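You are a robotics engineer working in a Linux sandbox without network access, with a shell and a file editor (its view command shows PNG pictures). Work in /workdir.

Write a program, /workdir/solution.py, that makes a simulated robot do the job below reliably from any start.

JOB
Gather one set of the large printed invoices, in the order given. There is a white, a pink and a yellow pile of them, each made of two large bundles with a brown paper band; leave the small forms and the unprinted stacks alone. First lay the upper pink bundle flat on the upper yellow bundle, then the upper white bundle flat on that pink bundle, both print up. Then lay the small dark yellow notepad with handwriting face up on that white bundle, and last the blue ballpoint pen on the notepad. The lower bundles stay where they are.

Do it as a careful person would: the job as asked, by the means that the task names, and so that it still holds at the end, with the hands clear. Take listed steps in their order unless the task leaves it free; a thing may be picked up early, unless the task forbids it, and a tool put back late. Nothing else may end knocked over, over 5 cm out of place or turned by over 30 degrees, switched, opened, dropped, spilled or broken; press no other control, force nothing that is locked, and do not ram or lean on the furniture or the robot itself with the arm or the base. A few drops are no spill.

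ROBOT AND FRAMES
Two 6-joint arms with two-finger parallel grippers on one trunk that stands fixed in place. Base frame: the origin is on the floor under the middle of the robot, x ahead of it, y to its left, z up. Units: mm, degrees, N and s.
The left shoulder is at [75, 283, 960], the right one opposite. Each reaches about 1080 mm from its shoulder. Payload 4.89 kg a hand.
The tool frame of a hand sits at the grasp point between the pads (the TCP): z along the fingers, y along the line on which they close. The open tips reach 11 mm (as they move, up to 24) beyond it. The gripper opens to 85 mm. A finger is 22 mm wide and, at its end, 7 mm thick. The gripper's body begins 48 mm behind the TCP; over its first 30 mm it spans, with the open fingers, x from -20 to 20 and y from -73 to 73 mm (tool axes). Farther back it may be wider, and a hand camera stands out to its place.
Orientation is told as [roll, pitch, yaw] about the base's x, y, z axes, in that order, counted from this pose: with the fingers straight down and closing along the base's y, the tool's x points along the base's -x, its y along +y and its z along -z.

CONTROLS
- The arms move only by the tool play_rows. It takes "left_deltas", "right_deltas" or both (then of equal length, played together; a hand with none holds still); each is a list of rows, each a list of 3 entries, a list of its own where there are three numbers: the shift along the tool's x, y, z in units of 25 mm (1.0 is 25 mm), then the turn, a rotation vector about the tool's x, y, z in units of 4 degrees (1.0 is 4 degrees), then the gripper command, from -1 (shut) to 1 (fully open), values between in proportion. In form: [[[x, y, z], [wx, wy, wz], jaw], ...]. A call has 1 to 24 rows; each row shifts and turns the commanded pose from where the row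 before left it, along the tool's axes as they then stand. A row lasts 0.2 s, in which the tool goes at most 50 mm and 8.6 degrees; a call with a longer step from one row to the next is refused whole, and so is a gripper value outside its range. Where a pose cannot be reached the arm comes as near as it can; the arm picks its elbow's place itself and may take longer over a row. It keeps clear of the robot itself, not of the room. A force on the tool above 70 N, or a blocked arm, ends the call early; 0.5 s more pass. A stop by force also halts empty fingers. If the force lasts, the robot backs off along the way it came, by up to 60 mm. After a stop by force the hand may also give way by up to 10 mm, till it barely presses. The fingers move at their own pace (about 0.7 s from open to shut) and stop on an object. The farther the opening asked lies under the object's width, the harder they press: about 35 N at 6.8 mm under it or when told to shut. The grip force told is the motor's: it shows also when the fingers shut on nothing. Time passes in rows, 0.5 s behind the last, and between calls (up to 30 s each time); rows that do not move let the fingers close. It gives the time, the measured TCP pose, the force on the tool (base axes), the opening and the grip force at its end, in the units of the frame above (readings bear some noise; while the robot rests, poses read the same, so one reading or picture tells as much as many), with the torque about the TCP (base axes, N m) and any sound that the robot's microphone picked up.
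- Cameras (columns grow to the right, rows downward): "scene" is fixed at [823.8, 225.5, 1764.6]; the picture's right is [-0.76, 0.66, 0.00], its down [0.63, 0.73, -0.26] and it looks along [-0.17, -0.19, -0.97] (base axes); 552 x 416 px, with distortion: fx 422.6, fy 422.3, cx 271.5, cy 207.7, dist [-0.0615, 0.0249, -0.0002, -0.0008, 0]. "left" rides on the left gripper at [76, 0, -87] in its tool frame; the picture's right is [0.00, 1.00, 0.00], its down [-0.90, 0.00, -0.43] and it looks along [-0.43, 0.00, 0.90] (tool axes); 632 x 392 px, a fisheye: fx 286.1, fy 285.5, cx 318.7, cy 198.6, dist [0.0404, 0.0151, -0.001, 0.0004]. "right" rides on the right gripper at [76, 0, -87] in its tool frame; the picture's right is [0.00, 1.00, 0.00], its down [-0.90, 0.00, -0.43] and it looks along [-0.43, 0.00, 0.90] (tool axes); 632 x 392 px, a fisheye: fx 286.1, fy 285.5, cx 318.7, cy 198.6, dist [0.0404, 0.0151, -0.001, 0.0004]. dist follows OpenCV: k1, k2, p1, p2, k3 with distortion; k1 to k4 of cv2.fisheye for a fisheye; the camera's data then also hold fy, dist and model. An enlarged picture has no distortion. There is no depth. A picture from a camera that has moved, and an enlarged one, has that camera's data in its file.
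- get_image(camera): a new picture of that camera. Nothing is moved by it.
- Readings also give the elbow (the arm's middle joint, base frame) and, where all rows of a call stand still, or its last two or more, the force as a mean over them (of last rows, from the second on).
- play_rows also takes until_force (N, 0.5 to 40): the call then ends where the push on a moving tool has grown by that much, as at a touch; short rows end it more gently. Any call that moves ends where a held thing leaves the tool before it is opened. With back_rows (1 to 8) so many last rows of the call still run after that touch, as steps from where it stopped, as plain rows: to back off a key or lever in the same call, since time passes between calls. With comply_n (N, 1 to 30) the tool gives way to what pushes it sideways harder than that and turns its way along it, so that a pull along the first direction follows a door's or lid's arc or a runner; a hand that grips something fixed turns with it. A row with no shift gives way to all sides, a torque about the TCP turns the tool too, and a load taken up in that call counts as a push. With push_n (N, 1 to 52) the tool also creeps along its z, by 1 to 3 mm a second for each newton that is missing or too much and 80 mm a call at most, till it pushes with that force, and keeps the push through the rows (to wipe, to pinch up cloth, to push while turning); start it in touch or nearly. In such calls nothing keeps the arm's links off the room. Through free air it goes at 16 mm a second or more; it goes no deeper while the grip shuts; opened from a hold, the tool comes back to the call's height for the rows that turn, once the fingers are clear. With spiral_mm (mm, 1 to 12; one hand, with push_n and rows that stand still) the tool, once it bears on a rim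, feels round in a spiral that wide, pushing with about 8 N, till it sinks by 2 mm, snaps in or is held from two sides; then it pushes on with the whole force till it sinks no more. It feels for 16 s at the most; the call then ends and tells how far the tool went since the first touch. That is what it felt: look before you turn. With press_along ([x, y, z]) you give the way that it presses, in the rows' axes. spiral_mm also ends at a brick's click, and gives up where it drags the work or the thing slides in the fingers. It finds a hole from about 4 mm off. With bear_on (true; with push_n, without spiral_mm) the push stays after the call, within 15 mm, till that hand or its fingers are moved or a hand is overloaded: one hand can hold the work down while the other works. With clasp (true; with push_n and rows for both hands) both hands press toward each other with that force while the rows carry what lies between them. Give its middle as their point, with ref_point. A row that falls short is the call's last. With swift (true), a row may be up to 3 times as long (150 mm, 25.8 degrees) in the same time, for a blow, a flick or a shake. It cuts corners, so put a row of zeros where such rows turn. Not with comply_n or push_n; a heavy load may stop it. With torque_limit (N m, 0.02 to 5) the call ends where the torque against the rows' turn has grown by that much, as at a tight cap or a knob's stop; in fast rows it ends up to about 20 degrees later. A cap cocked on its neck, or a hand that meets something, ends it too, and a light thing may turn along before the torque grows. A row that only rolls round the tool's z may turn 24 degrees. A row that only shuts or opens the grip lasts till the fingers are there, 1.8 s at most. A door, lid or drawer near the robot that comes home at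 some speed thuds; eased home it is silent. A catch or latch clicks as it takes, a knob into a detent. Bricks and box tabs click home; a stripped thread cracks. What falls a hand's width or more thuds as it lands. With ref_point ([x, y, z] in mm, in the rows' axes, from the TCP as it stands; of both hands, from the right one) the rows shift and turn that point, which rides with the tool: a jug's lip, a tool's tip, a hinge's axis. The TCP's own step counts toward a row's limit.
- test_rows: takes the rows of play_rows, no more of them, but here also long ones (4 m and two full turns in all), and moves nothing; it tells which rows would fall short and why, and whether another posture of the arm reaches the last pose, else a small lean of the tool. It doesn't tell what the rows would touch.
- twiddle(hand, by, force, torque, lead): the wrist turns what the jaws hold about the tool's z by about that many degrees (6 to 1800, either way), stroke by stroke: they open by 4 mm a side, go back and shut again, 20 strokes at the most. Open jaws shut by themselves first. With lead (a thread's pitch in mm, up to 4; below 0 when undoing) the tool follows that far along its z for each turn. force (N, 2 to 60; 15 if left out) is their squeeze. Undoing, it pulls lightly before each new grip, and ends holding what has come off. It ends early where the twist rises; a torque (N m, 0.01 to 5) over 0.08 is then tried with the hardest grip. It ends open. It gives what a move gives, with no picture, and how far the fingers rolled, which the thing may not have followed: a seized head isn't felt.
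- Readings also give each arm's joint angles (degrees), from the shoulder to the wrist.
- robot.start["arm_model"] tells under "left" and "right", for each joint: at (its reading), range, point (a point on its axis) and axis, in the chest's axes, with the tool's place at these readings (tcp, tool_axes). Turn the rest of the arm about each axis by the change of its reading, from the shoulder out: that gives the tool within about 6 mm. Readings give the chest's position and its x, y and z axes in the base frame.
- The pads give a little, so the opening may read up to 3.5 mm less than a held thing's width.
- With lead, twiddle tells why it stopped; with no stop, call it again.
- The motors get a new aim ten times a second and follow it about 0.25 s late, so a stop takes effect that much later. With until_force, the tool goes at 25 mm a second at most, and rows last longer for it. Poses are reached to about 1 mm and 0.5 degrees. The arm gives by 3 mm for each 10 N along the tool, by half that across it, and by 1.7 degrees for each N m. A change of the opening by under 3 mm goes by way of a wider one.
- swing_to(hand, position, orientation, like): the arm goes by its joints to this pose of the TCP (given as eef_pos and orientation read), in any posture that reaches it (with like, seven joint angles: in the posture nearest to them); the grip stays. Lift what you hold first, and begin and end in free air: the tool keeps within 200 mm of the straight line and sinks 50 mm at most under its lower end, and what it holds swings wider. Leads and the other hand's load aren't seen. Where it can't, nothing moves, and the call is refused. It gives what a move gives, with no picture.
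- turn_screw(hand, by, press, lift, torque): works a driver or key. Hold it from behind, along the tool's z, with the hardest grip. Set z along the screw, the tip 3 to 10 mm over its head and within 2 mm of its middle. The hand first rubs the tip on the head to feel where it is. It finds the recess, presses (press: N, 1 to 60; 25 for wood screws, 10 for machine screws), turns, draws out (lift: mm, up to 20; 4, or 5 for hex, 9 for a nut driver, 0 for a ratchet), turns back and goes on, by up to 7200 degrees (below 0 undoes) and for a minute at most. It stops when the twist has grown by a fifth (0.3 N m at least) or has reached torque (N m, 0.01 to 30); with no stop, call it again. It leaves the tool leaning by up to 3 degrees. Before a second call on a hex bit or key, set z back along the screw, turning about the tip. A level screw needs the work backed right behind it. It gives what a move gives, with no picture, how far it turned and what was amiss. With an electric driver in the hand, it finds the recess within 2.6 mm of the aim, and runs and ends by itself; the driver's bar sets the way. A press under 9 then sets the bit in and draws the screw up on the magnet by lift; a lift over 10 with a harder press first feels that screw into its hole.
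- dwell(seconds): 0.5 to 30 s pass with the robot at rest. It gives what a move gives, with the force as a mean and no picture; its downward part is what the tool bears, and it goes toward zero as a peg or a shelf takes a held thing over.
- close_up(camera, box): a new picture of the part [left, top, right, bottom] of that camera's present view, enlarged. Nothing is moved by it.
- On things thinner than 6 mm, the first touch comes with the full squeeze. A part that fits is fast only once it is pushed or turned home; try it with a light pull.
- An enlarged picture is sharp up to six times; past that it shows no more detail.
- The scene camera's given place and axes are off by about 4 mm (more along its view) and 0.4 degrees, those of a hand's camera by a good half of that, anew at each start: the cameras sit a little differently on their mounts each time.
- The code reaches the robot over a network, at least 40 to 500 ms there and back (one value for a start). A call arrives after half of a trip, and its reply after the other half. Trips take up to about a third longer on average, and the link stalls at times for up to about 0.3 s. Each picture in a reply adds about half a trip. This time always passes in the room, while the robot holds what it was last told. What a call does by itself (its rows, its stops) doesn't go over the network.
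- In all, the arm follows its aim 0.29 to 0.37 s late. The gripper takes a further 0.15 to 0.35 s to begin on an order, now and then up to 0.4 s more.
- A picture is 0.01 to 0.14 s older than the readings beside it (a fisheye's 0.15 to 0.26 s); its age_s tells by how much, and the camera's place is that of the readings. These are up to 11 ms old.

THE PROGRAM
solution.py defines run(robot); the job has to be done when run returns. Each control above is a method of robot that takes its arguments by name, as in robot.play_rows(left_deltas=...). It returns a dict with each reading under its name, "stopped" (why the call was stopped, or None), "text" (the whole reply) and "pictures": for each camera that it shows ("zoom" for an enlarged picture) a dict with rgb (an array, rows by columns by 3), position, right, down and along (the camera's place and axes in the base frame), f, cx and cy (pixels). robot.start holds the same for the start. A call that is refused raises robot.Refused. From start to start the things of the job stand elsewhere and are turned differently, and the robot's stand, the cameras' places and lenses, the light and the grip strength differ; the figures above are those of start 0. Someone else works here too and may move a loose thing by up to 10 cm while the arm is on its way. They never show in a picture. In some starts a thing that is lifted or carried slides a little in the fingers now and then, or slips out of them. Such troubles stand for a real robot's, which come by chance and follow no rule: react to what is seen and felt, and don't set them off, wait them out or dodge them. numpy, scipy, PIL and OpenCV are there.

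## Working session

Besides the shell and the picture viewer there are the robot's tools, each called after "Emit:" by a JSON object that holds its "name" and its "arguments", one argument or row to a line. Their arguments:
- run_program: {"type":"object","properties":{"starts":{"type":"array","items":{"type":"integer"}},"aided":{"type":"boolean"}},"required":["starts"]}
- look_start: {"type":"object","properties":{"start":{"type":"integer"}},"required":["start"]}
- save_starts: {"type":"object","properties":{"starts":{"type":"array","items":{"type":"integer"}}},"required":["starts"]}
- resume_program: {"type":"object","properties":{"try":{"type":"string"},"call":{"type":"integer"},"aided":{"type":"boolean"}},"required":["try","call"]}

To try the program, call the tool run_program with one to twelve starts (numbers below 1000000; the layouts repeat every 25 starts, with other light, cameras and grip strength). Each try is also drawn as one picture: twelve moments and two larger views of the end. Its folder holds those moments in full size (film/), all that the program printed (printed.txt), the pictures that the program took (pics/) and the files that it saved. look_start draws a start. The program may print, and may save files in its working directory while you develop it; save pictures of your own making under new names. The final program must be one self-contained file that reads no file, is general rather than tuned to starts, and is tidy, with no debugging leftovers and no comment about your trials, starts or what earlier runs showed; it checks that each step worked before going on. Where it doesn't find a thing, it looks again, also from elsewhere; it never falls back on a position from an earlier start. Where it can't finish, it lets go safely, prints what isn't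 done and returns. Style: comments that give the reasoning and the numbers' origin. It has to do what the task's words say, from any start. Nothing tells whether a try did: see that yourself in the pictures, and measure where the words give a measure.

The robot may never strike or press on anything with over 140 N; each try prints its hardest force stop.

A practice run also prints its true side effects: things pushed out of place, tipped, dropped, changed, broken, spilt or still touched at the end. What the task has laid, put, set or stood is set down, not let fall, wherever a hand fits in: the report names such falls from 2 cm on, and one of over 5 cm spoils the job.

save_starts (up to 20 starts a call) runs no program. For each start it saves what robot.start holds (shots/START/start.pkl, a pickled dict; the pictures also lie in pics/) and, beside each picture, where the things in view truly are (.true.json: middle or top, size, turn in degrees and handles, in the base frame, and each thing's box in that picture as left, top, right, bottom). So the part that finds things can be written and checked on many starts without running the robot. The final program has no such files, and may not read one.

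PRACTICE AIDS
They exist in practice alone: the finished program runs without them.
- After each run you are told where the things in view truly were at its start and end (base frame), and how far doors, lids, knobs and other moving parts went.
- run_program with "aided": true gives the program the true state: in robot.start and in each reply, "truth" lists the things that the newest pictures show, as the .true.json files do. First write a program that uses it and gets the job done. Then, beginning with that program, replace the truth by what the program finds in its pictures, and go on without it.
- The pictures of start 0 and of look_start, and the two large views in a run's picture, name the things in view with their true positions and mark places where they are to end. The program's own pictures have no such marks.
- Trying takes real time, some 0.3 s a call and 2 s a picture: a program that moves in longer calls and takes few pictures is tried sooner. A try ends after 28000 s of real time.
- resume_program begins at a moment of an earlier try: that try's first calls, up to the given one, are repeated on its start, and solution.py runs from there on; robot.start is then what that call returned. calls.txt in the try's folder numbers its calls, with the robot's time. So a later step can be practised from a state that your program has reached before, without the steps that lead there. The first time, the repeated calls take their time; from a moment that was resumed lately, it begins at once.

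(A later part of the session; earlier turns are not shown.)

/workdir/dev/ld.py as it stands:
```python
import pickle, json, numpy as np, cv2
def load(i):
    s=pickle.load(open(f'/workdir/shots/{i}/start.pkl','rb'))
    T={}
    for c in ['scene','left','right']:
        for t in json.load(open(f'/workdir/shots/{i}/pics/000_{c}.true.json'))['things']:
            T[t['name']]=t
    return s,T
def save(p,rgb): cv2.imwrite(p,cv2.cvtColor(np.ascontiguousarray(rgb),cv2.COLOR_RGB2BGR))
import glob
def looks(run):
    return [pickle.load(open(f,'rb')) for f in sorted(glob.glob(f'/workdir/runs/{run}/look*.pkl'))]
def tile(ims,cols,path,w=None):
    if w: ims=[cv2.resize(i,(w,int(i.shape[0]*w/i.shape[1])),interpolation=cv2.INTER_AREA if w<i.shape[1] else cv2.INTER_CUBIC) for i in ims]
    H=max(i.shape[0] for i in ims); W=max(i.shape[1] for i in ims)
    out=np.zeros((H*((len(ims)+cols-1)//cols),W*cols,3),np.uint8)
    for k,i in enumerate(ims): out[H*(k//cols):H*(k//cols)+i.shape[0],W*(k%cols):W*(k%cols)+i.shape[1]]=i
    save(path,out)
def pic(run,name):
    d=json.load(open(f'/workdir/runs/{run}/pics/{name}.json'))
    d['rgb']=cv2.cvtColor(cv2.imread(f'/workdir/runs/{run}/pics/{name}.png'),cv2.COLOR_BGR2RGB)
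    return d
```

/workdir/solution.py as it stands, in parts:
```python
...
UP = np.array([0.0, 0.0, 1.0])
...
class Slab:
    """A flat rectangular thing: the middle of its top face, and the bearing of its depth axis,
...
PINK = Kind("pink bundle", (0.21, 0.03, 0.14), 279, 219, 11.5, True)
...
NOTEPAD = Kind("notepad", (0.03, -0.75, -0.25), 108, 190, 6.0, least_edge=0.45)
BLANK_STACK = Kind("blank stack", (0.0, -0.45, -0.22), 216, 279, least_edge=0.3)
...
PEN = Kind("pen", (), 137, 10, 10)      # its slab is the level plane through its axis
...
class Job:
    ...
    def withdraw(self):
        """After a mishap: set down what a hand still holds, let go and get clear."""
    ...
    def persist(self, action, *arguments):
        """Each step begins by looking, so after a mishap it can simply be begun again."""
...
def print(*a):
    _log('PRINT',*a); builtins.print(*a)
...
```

```bash
cd /workdir; cat dev/mk.sh dev/mkres.py; echo ----; cat /tmp/body.py; echo ----; cat dev/z_log.py; sed -n 150,165p runs/025_start81/calls.txt | cut -c1-200
```

```text
#!/bin/bash
# mk.sh [final]
cd /workdir/dev; cat a_base.py a_pic.py a_see.py a_pen.py a_job.py > ../solution.py; [ "$1" = final ] || cat z_log.py >> ../solution.py
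python -m py_compile ../solution.py && rm -rf ../__pycache__
# generic resume harness:  mkres.py START FILE  (FILE holds the body of run(); job, S(), sh are there)
import sys,numpy as np,subprocess,textwrap
from ld import *
i=int(sys.argv[1]); s,T=load(i%25)
sh=np.array(T['yellow notepad']['centre'][:2])-[925,51]
subprocess.run(['/workdir/dev/mk.sh'])
am={h:{k:np.array(v).tolist() for k,v in m.items()} for h,m in s['arm_model'].items()}
open('/workdir/solution.py','a').write(f'''
def run(robot):
    robot.start.update(robot.dwell(seconds=0.5)); robot.start['arm_model']={{h:{{k:np.array(v) for k,v in m.items()}} for h,m in {am}.items()}}
    robot.start['chest position']=np.array([0,0,960.])
    job=Job(robot); sh=np.array({sh.tolist()}+[0])
    S=lambda p,y,k:Slab(np.array(p,float),y,k.depth,k.width)
'''+textwrap.indent(open(sys.argv[2]).read(),'    '))
----
job.guide,job.carrier=job.arms
job.left_behind=[S(np.array([697,14,772])+sh,1,PINK),S(np.array([700,240,772.5])+sh,0,PINK)]
job.places[NOTEPAD]=S(np.array([690,-260,811.6])+sh,-4.5,NOTEPAD)
job.supports=job.left_behind+[S(np.array([688,-261,783])+sh,-5,PINK),S(np.array([688,-261,806])+sh,-5,PINK),S(np.array([1000,1,839])+sh,1.5,BLANK_STACK),job.places[NOTEPAD]]
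job.places[PEN]=Slab(np.array([900,40,766.]),0,137,10)
job.persist(job.lay_pen,PEN,NOTEPAD)
job.withdraw()
----


# ======== dev logging (not part of the final program)
import builtins, time as _time
np.set_printoptions(precision=1,suppress=True,linewidth=250)
_S={}
def _log(*a):
    with open('log.txt','a') as f: builtins.print('%.0f'%_S['rd']['clock'] if _S else '',*a,file=f)
def print(*a):
    _log('PRINT',*a); builtins.print(*a)
def _f(v):
    if isinstance(v,Slab): return 'S(%s %.1f)'%(v.top,v.yaw)
    if isinstance(v,Kind): return v.name
    if isinstance(v,Arm): return v.hand
    if isinstance(v,(tuple,list)): return '('+', '.join(_f(x) for x in v)+')'
    if isinstance(v,np.ndarray): return str(v) if v.ndim==1 else 'z%s'%(v[:,2].round(2).tolist())
    if isinstance(v,(float,np.floating)): return '%.1f'%v
    if isinstance(v,(Picture,Room,Approach)): return ''
    return str(v)
def _wrap(cls,name,extra=None):
    fn=getattr(cls,name)
    def w(self,*a,**k):
        try: r=fn(self,*a,**k)
        except Trouble as e: _log(name,_f(a),'!!',e); raise
        _log(name,_f(a),'->',_f(r),extra(self) if extra else ''); return r
    setattr(cls,name,w)
_st=lambda A:'%s p%s F%s M%s w%.1f'%(A.hand,A.position,A.read('force'),A.read('moment').round(2).tolist(),A.read('grip_width'))
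for _n in ('spot','slide','support_of','slide_out','plan_carry','carry','slide_home','inspect_pen','plan_pen','plan_nudge','withdraw'): _wrap(Job,_n)
_wrap(Job,'check_hold',lambda J:' | '.join(_st(A) for A in J.arms if A.opening==0))
for _n in ('feel','set_jaws','rub'): _wrap(Arm,_n,_st)
_init=Job.__init__
def _i(self,robot): _init(self,robot); _S['rd']=self.arms[0].readings
Job.__init__=_i
_fe=fit_edges
def fit_edges(*a):
    r=_fe(*a); _log('    fit',a[1].name,'%.2f'%r[0],_f(r[1])); return r
_pl=Arm._play
def _p(self,poses,**o):
    r=_pl(self,poses,**o)
    if r and 'until_force' not in o: _log('STOPPED',r,_st(self),self.readings['text'][:300])
    return r
Arm._play=_p
_pp=Job.plan_pen
def _ppg(self,pen,room,*n):
    r=_pp(self,pen,room,*n); _log('crowding %.2f gap %.0f'%(room.crowding(*r[0]),room.gaps(*r[0]).min())); return r
Job.plan_pen=_ppg
_hm=has_moved
def has_moved(*a):
    r=_hm(*a); _log('has_moved',r); return r
_pt=pen_tipping
def pen_tipping(*a):
    r=_pt(*a); _log('tipping',r); return r
150 382.4 s get_image
151 384.1 s test_rows
152 390.0 s play_rows
153 391.4 s play_rows
154 392.8 s play_rows
155 398.5 s play_rows
156 401.2 s play_rows
157 404.6 s play_rows
158 410.5 s play_rows
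159 412.1 s play_rows
160 414.0 s play_rows
161 416.6 s play_rows
162 419.3 s play_rows
163 424.5 s play_rows
164 425.0 s get_image
165 427.6 s play_rows
```

```bash
cd /workdir; grep -v '    fit' runs/029_start81/log.txt | grep -v ' spot ' | cut -c1-200 | tail -50; cat runs/025_start81/printed.txt
```

```text
166 plan_carry ([472.1 287.3 778.5], [ 467.5 -200.1  800. ], (0.3, -6.0), 33.5, 814.0, ) -> (25.0, (([414.7 260.2 786.5], z[0.73, 0.35, -0.59]), ([464.1 283.5 778.5], z[0.85, 0.4, -0.34]), ([472.1 287
180 feel ([464.1 283.5 778.5], 6.0, z[0.85, 0.4, -0.34]) -> False right p[462.4 287.5 775.9] F[-0.5  0.3  0.5] M[-0.01, -0.04, -0.05] w50.5
183 feel ([472.1 287.3 778.5], 6.0, z[0.9, 0.43, -0.0]) -> False right p[469.9 291.7 776.1] F[ 1.1 -0.5 -0.3] M[-0.02, 0.04, -0.01] w50.5
186 set_jaws (0.0) -> 11.5 right p[470.1 291.7 777.6] F[-0.9 -1.1  4.7] M[0.05, -0.02, -0.04] w11.5
186 check_hold (right, white bundle) -> None right p[470.1 291.7 777.6] F[-0.9 -1.1  4.7] M[0.05, -0.02, -0.04] w11.5
202 check_hold (right, white bundle) -> None right p[ 468.1 -200.6  809.1] F[ 0.   0.7 -4.9] M[0.05, 0.54, -0.03] w11.5
204 feel ([ 467.5 -200.1  786. ], 5.0) -> True right p[ 468.3 -199.9  799.7] F[ 0.5  0.5 -4. ] M[0.17, 0.27, -0.01] w11.5
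207 set_jaws (30.0) -> 30.2 right p[ 468.8 -199.   799.8] F[0.5 0.2 0.8] M[0.01, -0.01, 0.03] w30.2
215 carry (white bundle, S([578.1 287.9 784.3] 0.3), 77.5, , S([ 640.  -218.2  794.3] -6.0)) -> None 
228 feel ([ 574.6 -214.8  792.6], 3.0) -> True left p[ 573.8 -214.6  816.9] F[0.8 0.9 1.5] M[0.01, -0.02, 0.01] w85.1
228 has_moved False
233 rub ([ 641.4 -217.7  816.9], z[0.07, -0.06, -1.0], 12) -> None left p[ 639.7 -218.4  816.5] F[-3.2  1.  12.9] M[-0.08, 0.21, 0.04] w85.7
240 slide (white bundle, S([ 575.3 -215.3  805.5] -6.6), S([ 640.  -218.2  794.3] -6.0)) -> S([ 637.8 -220.4  805.8] -6.3) 
240 slide_home (white bundle, S([ 575.3 -215.3  805.5] -6.6), S([ 640.  -218.2  794.3] -6.0)) -> None 
251 support_of (notepad, S([877.8 100.7 844. ] 0.0)) -> (S([955.9  48.1 838. ] 1.2), ) 
261 feel ([889.3 101.5 842.3], 3.0) -> True left p[891.3 101.2 867.4] F[ 0.  -0.4  1.8] M[0.04, 0.01, 0.02] w50.4
261 has_moved False
265 rub ([870.4  96.1 867.4], z[0.17, -0.03, -0.98], 6) -> None left p[873.   95.8 867.2] F[2.8 0.7 4.1] M[-0.05, 0.01, 0.01] w50.4
270 slide (notepad, S([877.8 100.7 844. ] 0.0), S([860.8  95.6 838. ] 1.2)) -> S([859.   94.8 845.1] 2.1) 
270 support_of (notepad, S([859.   94.8 845.1] 2.1)) -> (S([953.9  49.6 839.1] 1.2), ) 
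270 slide_out (notepad, S([877.8 100.7 844. ] 0.0)) -> (S([859.   94.8 845.1] 2.1), 40.0, ) 
276 plan_carry ([808.   92.9 842.1], [ 465.4 -201.4  808.8], (2.1, -6.3), 3.0, 873.8, ) -> (25.0, (([765.8  71.3 842.1], z[0.89, 0.46, -0.0]), ([800.1  88.9 842.1], z[0.89, 0.46, -0.0]), ([808.   92.9
288 feel ([800.1  88.9 842.1], 6.0, z[0.89, 0.46, -0.0]) -> False right p[800.5  86.8 843.3] F[ 0.9  0.3 -0.2] M[-0.01, 0.01, -0.01] w24.1
289 feel ([808.   92.9 842.1], 6.0, z[0.89, 0.46, -0.0]) -> False right p[808.3  91.5 843.1] F[-0.2 -0.6  0.8] M[0.04, 0.0, -0.01] w24.4
292 set_jaws (0.0) -> 5.8 right p[808.6  91.6 843.1] F[-0.5 -0.1  0.3] M[0.01, 0.04, 0.02] w5.8
292 check_hold (right, notepad) -> None right p[808.6  91.6 843.1] F[-0.5 -0.1  0.3] M[0.01, 0.04, 0.02] w5.8
308 check_hold (right, notepad) -> None right p[ 465.2 -201.9  816.3] F[-0.3  0.6 -1.1] M[-0.03, 0.05, 0.02] w5.8
310 feel ([ 465.4 -201.4  794.8], 5.0) -> True right p[ 464.8 -201.5  808.5] F[ 0.5  0.6 -0.3] M[0.03, 0.0, -0.01] w5.8
313 set_jaws (30.0) -> 29.9 right p[ 464.8 -201.5  808.6] F[ 0.  -0.1 -0.2] M[-0.05, 0.01, -0.02] w29.9
321 carry (notepad, S([859.   94.8 845.1] 2.1), 40.0, , S([ 637.8 -220.4  805.8] -6.3)) -> None 
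336 feel ([ 528.9 -206.5  809.1], 3.0) -> True left p[ 531.9 -208.   833.2] F[-0.6  1.   1.2] M[-0.01, 0.02, -0.02] w50.4
336 has_moved False
342 rub ([ 653.4 -221.1  833.2], z[0.06, -0.06, -1.0], 6) -> None left p[ 656.1 -223.7  833.2] F[-0.9  0.5  5.5] M[0.07, 0.11, 0.03] w50.4
347 slide (notepad, S([ 515.3 -206.2  811.5] -6.0), S([ 637.8 -220.4  805.8] -6.3)) -> S([ 639.3 -221.   811.6] -6.6) 
347 slide_home (notepad, S([ 515.3 -206.2  811.5] -6.0), S([ 637.8 -220.4  805.8] -6.3)) -> None 
378 inspect_pen () -> (S([825.2 211.8 765.8] 74.0), ) 
378 plan_pen (S([825.2 211.8 765.8] 74.0), , S([ 639.3 -221.   811.6] -6.6), 888.1) -> (([838.  256.3 787.1], z[-0.07, -0.25, -0.97]), ([ 644.6 -175.   838. ], z[-0.03, -0.26, -0.97])) 
378 crowding 0.08 gap 19
395 feel ([838.  256.3 782.1], 3.0) -> True left p[838.6 254.5 786.4] F[0.7 0.  1.8] M[0.01, 0.0, -0.01] w20.1
398 set_jaws (0.0) -> 9.6 left p[838.6 254.6 786.5] F[-0.7  0.6  0.8] M[-0.05, 0.02, 0.0] w9.6
398 check_hold (left, pen) -> None left p[838.6 254.6 786.5] F[-0.7  0.6  0.8] M[-0.05, 0.02, 0.0] w9.6
402 check_hold (left, pen) -> None left p[837.3 254.9 887. ] F[-0.3 -0.3 -0.4] M[0.01, 0.02, 0.02] w9.6
402 tipping 3
406 check_hold (left, pen) -> None left p[671.3  72.2 884. ] F[ 0.4 -0.5  0.2] M[-0.02, -0.01, 0.03] w9.6
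406 tipping 3
412 check_hold (left, pen) -> None left p[ 644.9 -174.3  848. ] F[-0.1 -0.3  0.6] M[0.02, 0.0, 0.0] w9.6
415 feel ([ 644.6 -175.   830. ], 2.5) -> True left p[ 644.4 -175.3  837.7] F[ 0.5 -0.4  0.9] M[0.01, -0.02, -0.01] w9.6
418 set_jaws (30.0) -> 30.3 left p[ 644.4 -175.3  837.8] F[ 0.   0.6 -0.2] M[0.02, 0.03, 0.0] w30.3
440 withdraw () -> None 
440 PRINT The set is gathered.
the pen does not lie on the notepad
the pen is not in the hand
the pen is not in the hand
the pen is not in the hand
the pen is not in the hand
the pen is not in the hand
the pen is not in the hand
the pen is not in the hand
Stopped: no success in 8 attempts. Not done: pen on notepad
```

```bash
cd /workdir/dev; cat > /tmp/body2.py <<'EOF'
job.guide,job.carrier=job.arms
job.arms[1].is_level=True; job.arms[1].opening=50.0
job.arms[0].opening=0.0
job.left_behind=[S([647,62,772],1,PINK),S([652,290,772.5],0,PINK)]
job.places[NOTEPAD]=S([639.3,-221,811.6],-6.6,NOTEPAD)
job.supports=job.left_behind+[S([640,-218,783],-6,PINK),S([638,-220,805.8],-6.3,PINK),S([954,49.6,839],1.2,BLANK_STACK),job.places[NOTEPAD]]
job.places[PEN]=Slab(np.array([825.2,211.8,765.8]),74,137,10)
job.tried_grips.append(job.arms[0].position-UP*100)
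job.withdraw()
job.persist(job.lay_pen,PEN,NOTEPAD)
job.withdraw()
print('finished')
EOF
python mkres.py 81 /tmp/body2.py; tail -22 ../solution.py | cut -c1-150
```

```text
    r=_hm(*a); _log('has_moved',r); return r
_pt=pen_tipping
def pen_tipping(*a):
    r=_pt(*a); _log('tipping',r); return r

def run(robot):
    robot.start.update(robot.dwell(seconds=0.5)); robot.start['arm_model']={h:{k:np.array(v) for k,v in m.items()} for h,m in {'left': {'at': [-4.74, 
    robot.start['chest position']=np.array([0,0,960.])
    job=Job(robot); sh=np.array([-50.0, 50.0]+[0])
    S=lambda p,y,k:Slab(np.array(p,float),y,k.depth,k.width)
    job.guide,job.carrier=job.arms
    job.arms[1].is_level=True; job.arms[1].opening=50.0
    job.arms[0].opening=0.0
    job.left_behind=[S([647,62,772],1,PINK),S([652,290,772.5],0,PINK)]
    job.places[NOTEPAD]=S([639.3,-221,811.6],-6.6,NOTEPAD)
    job.supports=job.left_behind+[S([640,-218,783],-6,PINK),S([638,-220,805.8],-6.3,PINK),S([954,49.6,839],1.2,BLANK_STACK),job.places[NOTEPAD]]
    job.places[PEN]=Slab(np.array([825.2,211.8,765.8]),74,137,10)
    job.tried_grips.append(job.arms[0].position-UP*100)
    job.withdraw()
    job.persist(job.lay_pen,PEN,NOTEPAD)
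    job.withdraw()
    print('finished')
```

Emit:
{"name": "resume_program", "arguments": {
  "try": "025_start81",
  "call": 157
}}

```text
start 81: the program ran to its end; ended at 509 s after 41 calls; force stops 0; side effects: none; picture: runs/030_start81/film.png
truly, at the start (base frame, mm): banded pink invoice bundle 01257 middle [646.0, 63.0, 777.0], turned -89.0 degrees; banded yellow invoice bundle 01257 middle [638.0, -213.0, 777.0], turned -96.0 degrees; banded white invoice bundle 01257 middle [652.0, 291.0, 778.0], turned -90.0 degrees; yellow notepad middle [875.0, 101.0, 842.0], turned -90.0 degrees; blue ballpoint pen middle [823.0, 212.0, 766.0], turned -106.0 degrees; banded yellow invoice bundle 01401 middle [639.0, -212.0, 766.0], turned -96.0 degrees; banded white invoice bundle 01401 middle [650.0, 290.0, 766.0], turned -90.0 degrees; banded pink invoice bundle 01401 middle [648.0, 64.0, 766.0], turned -89.0 degrees; face-down pink sheet 01248 middle [662.0, -474.0, 793.0], its own corners [[513.0, -568.0, 793.0], [533.0, -353.0, 793.0], [811.0, -380.0, 793.0], [790.0, -595.0, 793.0]], 100% lying open; gathered invoice stack middle [655.0, -468.0, 784.0], turned -96.0 degrees; gathered invoice stack middle [648.0, -462.0, 768.0], turned -97.0 degrees; face-down yellow sheet 01249 middle [666.0, -497.0, 794.0], its own corners [[506.0, -571.0, 794.0], [554.0, -361.0, 793.0], [826.0, -423.0, 793.0], [777.0, -634.0, 792.0]], 100% lying open; face-down pink sheet 01249 middle [653.0, -503.0, 794.0], its own corners [[493.0, -577.0, 794.0], [541.0, -367.0, 794.0], [813.0, -429.0, 794.0], [764.0, -640.0, 792.0]], 100% lying open; small clear cup middle [872.0, 312.0, 778.0], turned -90.0 degrees; grey card box lid middle [948.0, -44.0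, 809.0], turned -91.0 degrees; face-down white sheet 01249 middle [668.0, -530.0, 793.0], its own corners [[513.0, -615.0, 793.0], [547.0, -402.0, 793.0], [823.0, -445.0, 793.0], [789.0, -659.0, 791.0]], 100% lying open
truly, at the end (base frame, mm): banded pink invoice bundle 01257 middle [638.0, -217.0, 788.0], turned -97.0 degrees; banded yellow invoice bundle 01257 middle [639.0, -213.0, 777.0], turned -95.0 degrees; banded white invoice bundle 01257 middle [636.0, -217.0, 800.0], turned -97.0 degrees; yellow notepad middle [637.0, -222.0, 809.0], turned -97.0 degrees; blue ballpoint pen middle [639.0, -219.0, 817.0], turned -96.0 degrees; black rag middle [560.0, -778.0, 772.0], its own corners [[491.0, -825.0, 763.0], [631.0, -821.0, 764.0], [622.0, -730.0, 761.0], [487.0, -739.0, 757.0]], 66% lying open; banded white invoice bundle 01401 middle [650.0, 290.0, 766.0], turned -90.0 degrees; blank white slip stack middle [622.0, -659.0, 776.0], turned -98.0 degrees; topmost face-down pink sheet 01250 middle [671.0, -570.0, 794.0], its own corners [[509.0, -641.0, 793.0], [562.0, -432.0, 795.0], [832.0, -499.0, 794.0], [780.0, -709.0, 790.0]], 100% lying open; face-down yellow sheet 01250 middle [670.0, -569.0, 794.0], its own corners [[509.0, -640.0, 793.0], [561.0, -431.0, 795.0], [832.0, -498.0, 794.0], [780.0, -708.0, 790.0]], 100% lying open; face-down white sheet 01250 middle [670.0, -568.0, 794.0], its own corners [[508.0, -639.0, 793.0], [561.0, -430.0, 794.0], [831.0, -497.0, 793.0], [779.0, -707.0, 789.0]], 100% lying open; red rag middle [528.0, -883.0, 770.0], its own corners [[514.0, -812.0, 762.0], [519.0, -954.0, 762.0], [548.0, -949.0, 765.0], [547.0, -817.0, 766.0]], 68% lying open; face-down white sheet 01249 middle [668.0, -530.0, 793.0], its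 own corners [[513.0, -615.0, 793.0], [547.0, -402.0, 793.0], [823.0, -445.0, 793.0], [789.0, -659.0, 791.0]], 100% lying open; face-down pink sheet 01249 middle [653.0, -503.0, 794.0], its own corners [[493.0, -577.0, 794.0], [541.0, -367.0, 794.0], [813.0, -429.0, 794.0], [764.0, -640.0, 792.0]], 100% lying open; paper clip middle [673.0, -790.0, 761.0], turned -150.0 degrees; face-down yellow sheet 01249 middle [666.0, -497.0, 794.0], its own corners [[506.0, -571.0, 794.0], [554.0, -361.0, 793.0], [826.0, -423.0, 793.0], [777.0, -634.0, 792.0]], 100% lying open
finished
```

```bash
cd /workdir; dev/mk.sh final; cp solution.py dev/final_v2.py; awk 'length>120{print FILENAME": "FNR}' solution.py; wc -l solution.py; tail -5 solution.py; grep -n "open(\|pickle\|log" solution.py; python -m pyflakes solution.py 2>&1 | head; sed -n 318,400p solution.py
```

```text
1181 solution.py
        job.withdraw()
        print("The set is gathered.")
    except Trouble as trouble:
        print(f"Stopped: {trouble}. Not done:",
              "; ".join(f"{kind.name} on {under.name}" for _, kind, under in steps))
340:    """Red against green, blue against green and brightness, as logarithms: the first two do not
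342:    logs = np.log(rgb + 0.02)
343:    return logs[..., 0] - logs[..., 1], logs[..., 2] - logs[..., 1], logs[..., 1]
485:    ink = cv2.morphologyEx(ndimage.gaussian_filter(light, 1.2), cv2.MORPH_BLACKHAT, np.ones((13, 13)))
python3.13: No module named pyflakes
            # between them (from the camera's place on the hand and the fingers' size).
            seen &= (y < 0.12) | ((np.abs(x) < 0.29) & (y < 0.6))
        return column, row, seen

    def sample(self, points):
        """Colours at a two-dimensional array of points, and which of them are in view."""
        column, row, seen = self.project(points)
        return cv2.remap(self.rgb, column.astype(np.float32), row.astype(np.float32), cv2.INTER_LINEAR,
                         borderMode=cv2.BORDER_REPLICATE), seen

    def at_height(self, points, z):
        """Where the lines of sight through points meet the height z."""
        return self.position + (points - self.position) * (self.position[2] - z) / (self.position[2] - points[..., 2:])


def plane(centre, yaw, half_depth, half_width, step):
    """A level grid of points round a centre; its first index runs along the yaw."""
    along, across = (step * np.arange(-round(half / step), round(half / step) + 1) for half in (half_depth, half_width))
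    return centre + along[:, None, None] * heading(yaw) + across[None, :, None] * heading(yaw + 90)


def tints(rgb):
    """Red against green, blue against green and brightness, as logarithms: the first two do not
    change with shade or exposure."""
    logs = np.log(rgb + 0.02)
    return logs[..., 0] - logs[..., 1], logs[..., 2] - logs[..., 1], logs[..., 1]


# ---------------------------------------------------------------- finding flat things

@dataclass(frozen=True)
class Kind:
    """What a flat thing is like. The tint is (red, least blue, most blue), as tints() gives them."""
    name: str
    tint: tuple
    depth: float
    width: float
    thickness: float = 0.0
    banded: bool = False
    least_edge: float = 0.35    # edge strength (see fit_edges) under which a fit is some other thing


# Letter-size paper is 216 x 279; band and ragged edges make a bundle 3 mm wider. The band is
# 30 mm wide and its middle lies 19 mm off the bundle's. Glare pales the glossy notepad a lot.
PINK = Kind("pink bundle", (0.21, 0.03, 0.14), 279, 219, 11.5, True)
WHITE = Kind("white bundle", (-0.01, -0.03, 0.08), 279, 219, 11.5, True)
YELLOW = Kind("yellow bundle", (0.01, -0.55, -0.33), 279, 219, 11.5, True)
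NOTEPAD = Kind("notepad", (0.03, -0.75, -0.25), 108, 190, 6.0, least_edge=0.45)
BLANK_STACK = Kind("blank stack", (0.0, -0.45, -0.22), 216, 279, least_edge=0.3)
BAND_TINT, BAND_WIDTH, BAND_OFFSET = (0.15, -0.42, -0.28), 30.0, 19.0


def likeness(colours, tint):
    """1 for bright paper of that tint, falling to 0 well before the next kind of paper."""
    red, blue, light = colours
    miss = ((red - tint[0]) / 0.08) ** 4 + ((blue - np.clip(blue, tint[1], tint[2])) / 0.12) ** 2
    return np.exp(-np.minimum(miss, 20)) * np.clip(3 * light + 3.0, 0, 1)


def box_mean(image, step, depth, width, along=0.0, across=0.0):
    """At each grid point, the mean over a box whose middle lies that far off it."""
    size = np.maximum(1, np.round([width / step, depth / step])).astype(int)
    shift = -np.array([across, along]) / step - 0.5 * (1 - size % 2)
    mean = cv2.blur(image.astype(np.float32), tuple(size))
    return np.maximum(cv2.warpAffine(mean, np.c_[np.eye(2), shift], image.shape[1::-1]), 0)


def match_bundle(colours, seen, kind, step):
    """How well a brown band with paper of the kind's tint on both sides fits at each point."""
    band, paper = likeness(colours, BAND_TINT) * seen, likeness(colours, kind.tint) * seen
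    parts = [box_mean(band, step, BAND_WIDTH - 10, kind.width / 2, 0, side * kind.width / 4) for side in (-1, 1)]
    parts += [box_mean(paper, step, 70, kind.width / 2, end * 58, side * kind.width / 4)
              for end in (-1, 1) for side in (-1, 1)]
    return np.prod(parts, axis=0) ** (1 / 3)


def match_plain(colours, seen, kind, step):
    """How well a yellow rectangle that is yellower than all round it fits at each point."""
    paper = likeness(colours, kind.tint) * seen
    yellow = paper * np.clip(-colours[1], 0, 0.7)
    parts = []
    for way in (-1, 1):
        ends = [box_mean(yellow, step, 12, kind.width - 24, way * (kind.depth / 2 + off)) for off in (-14, 14)]
```

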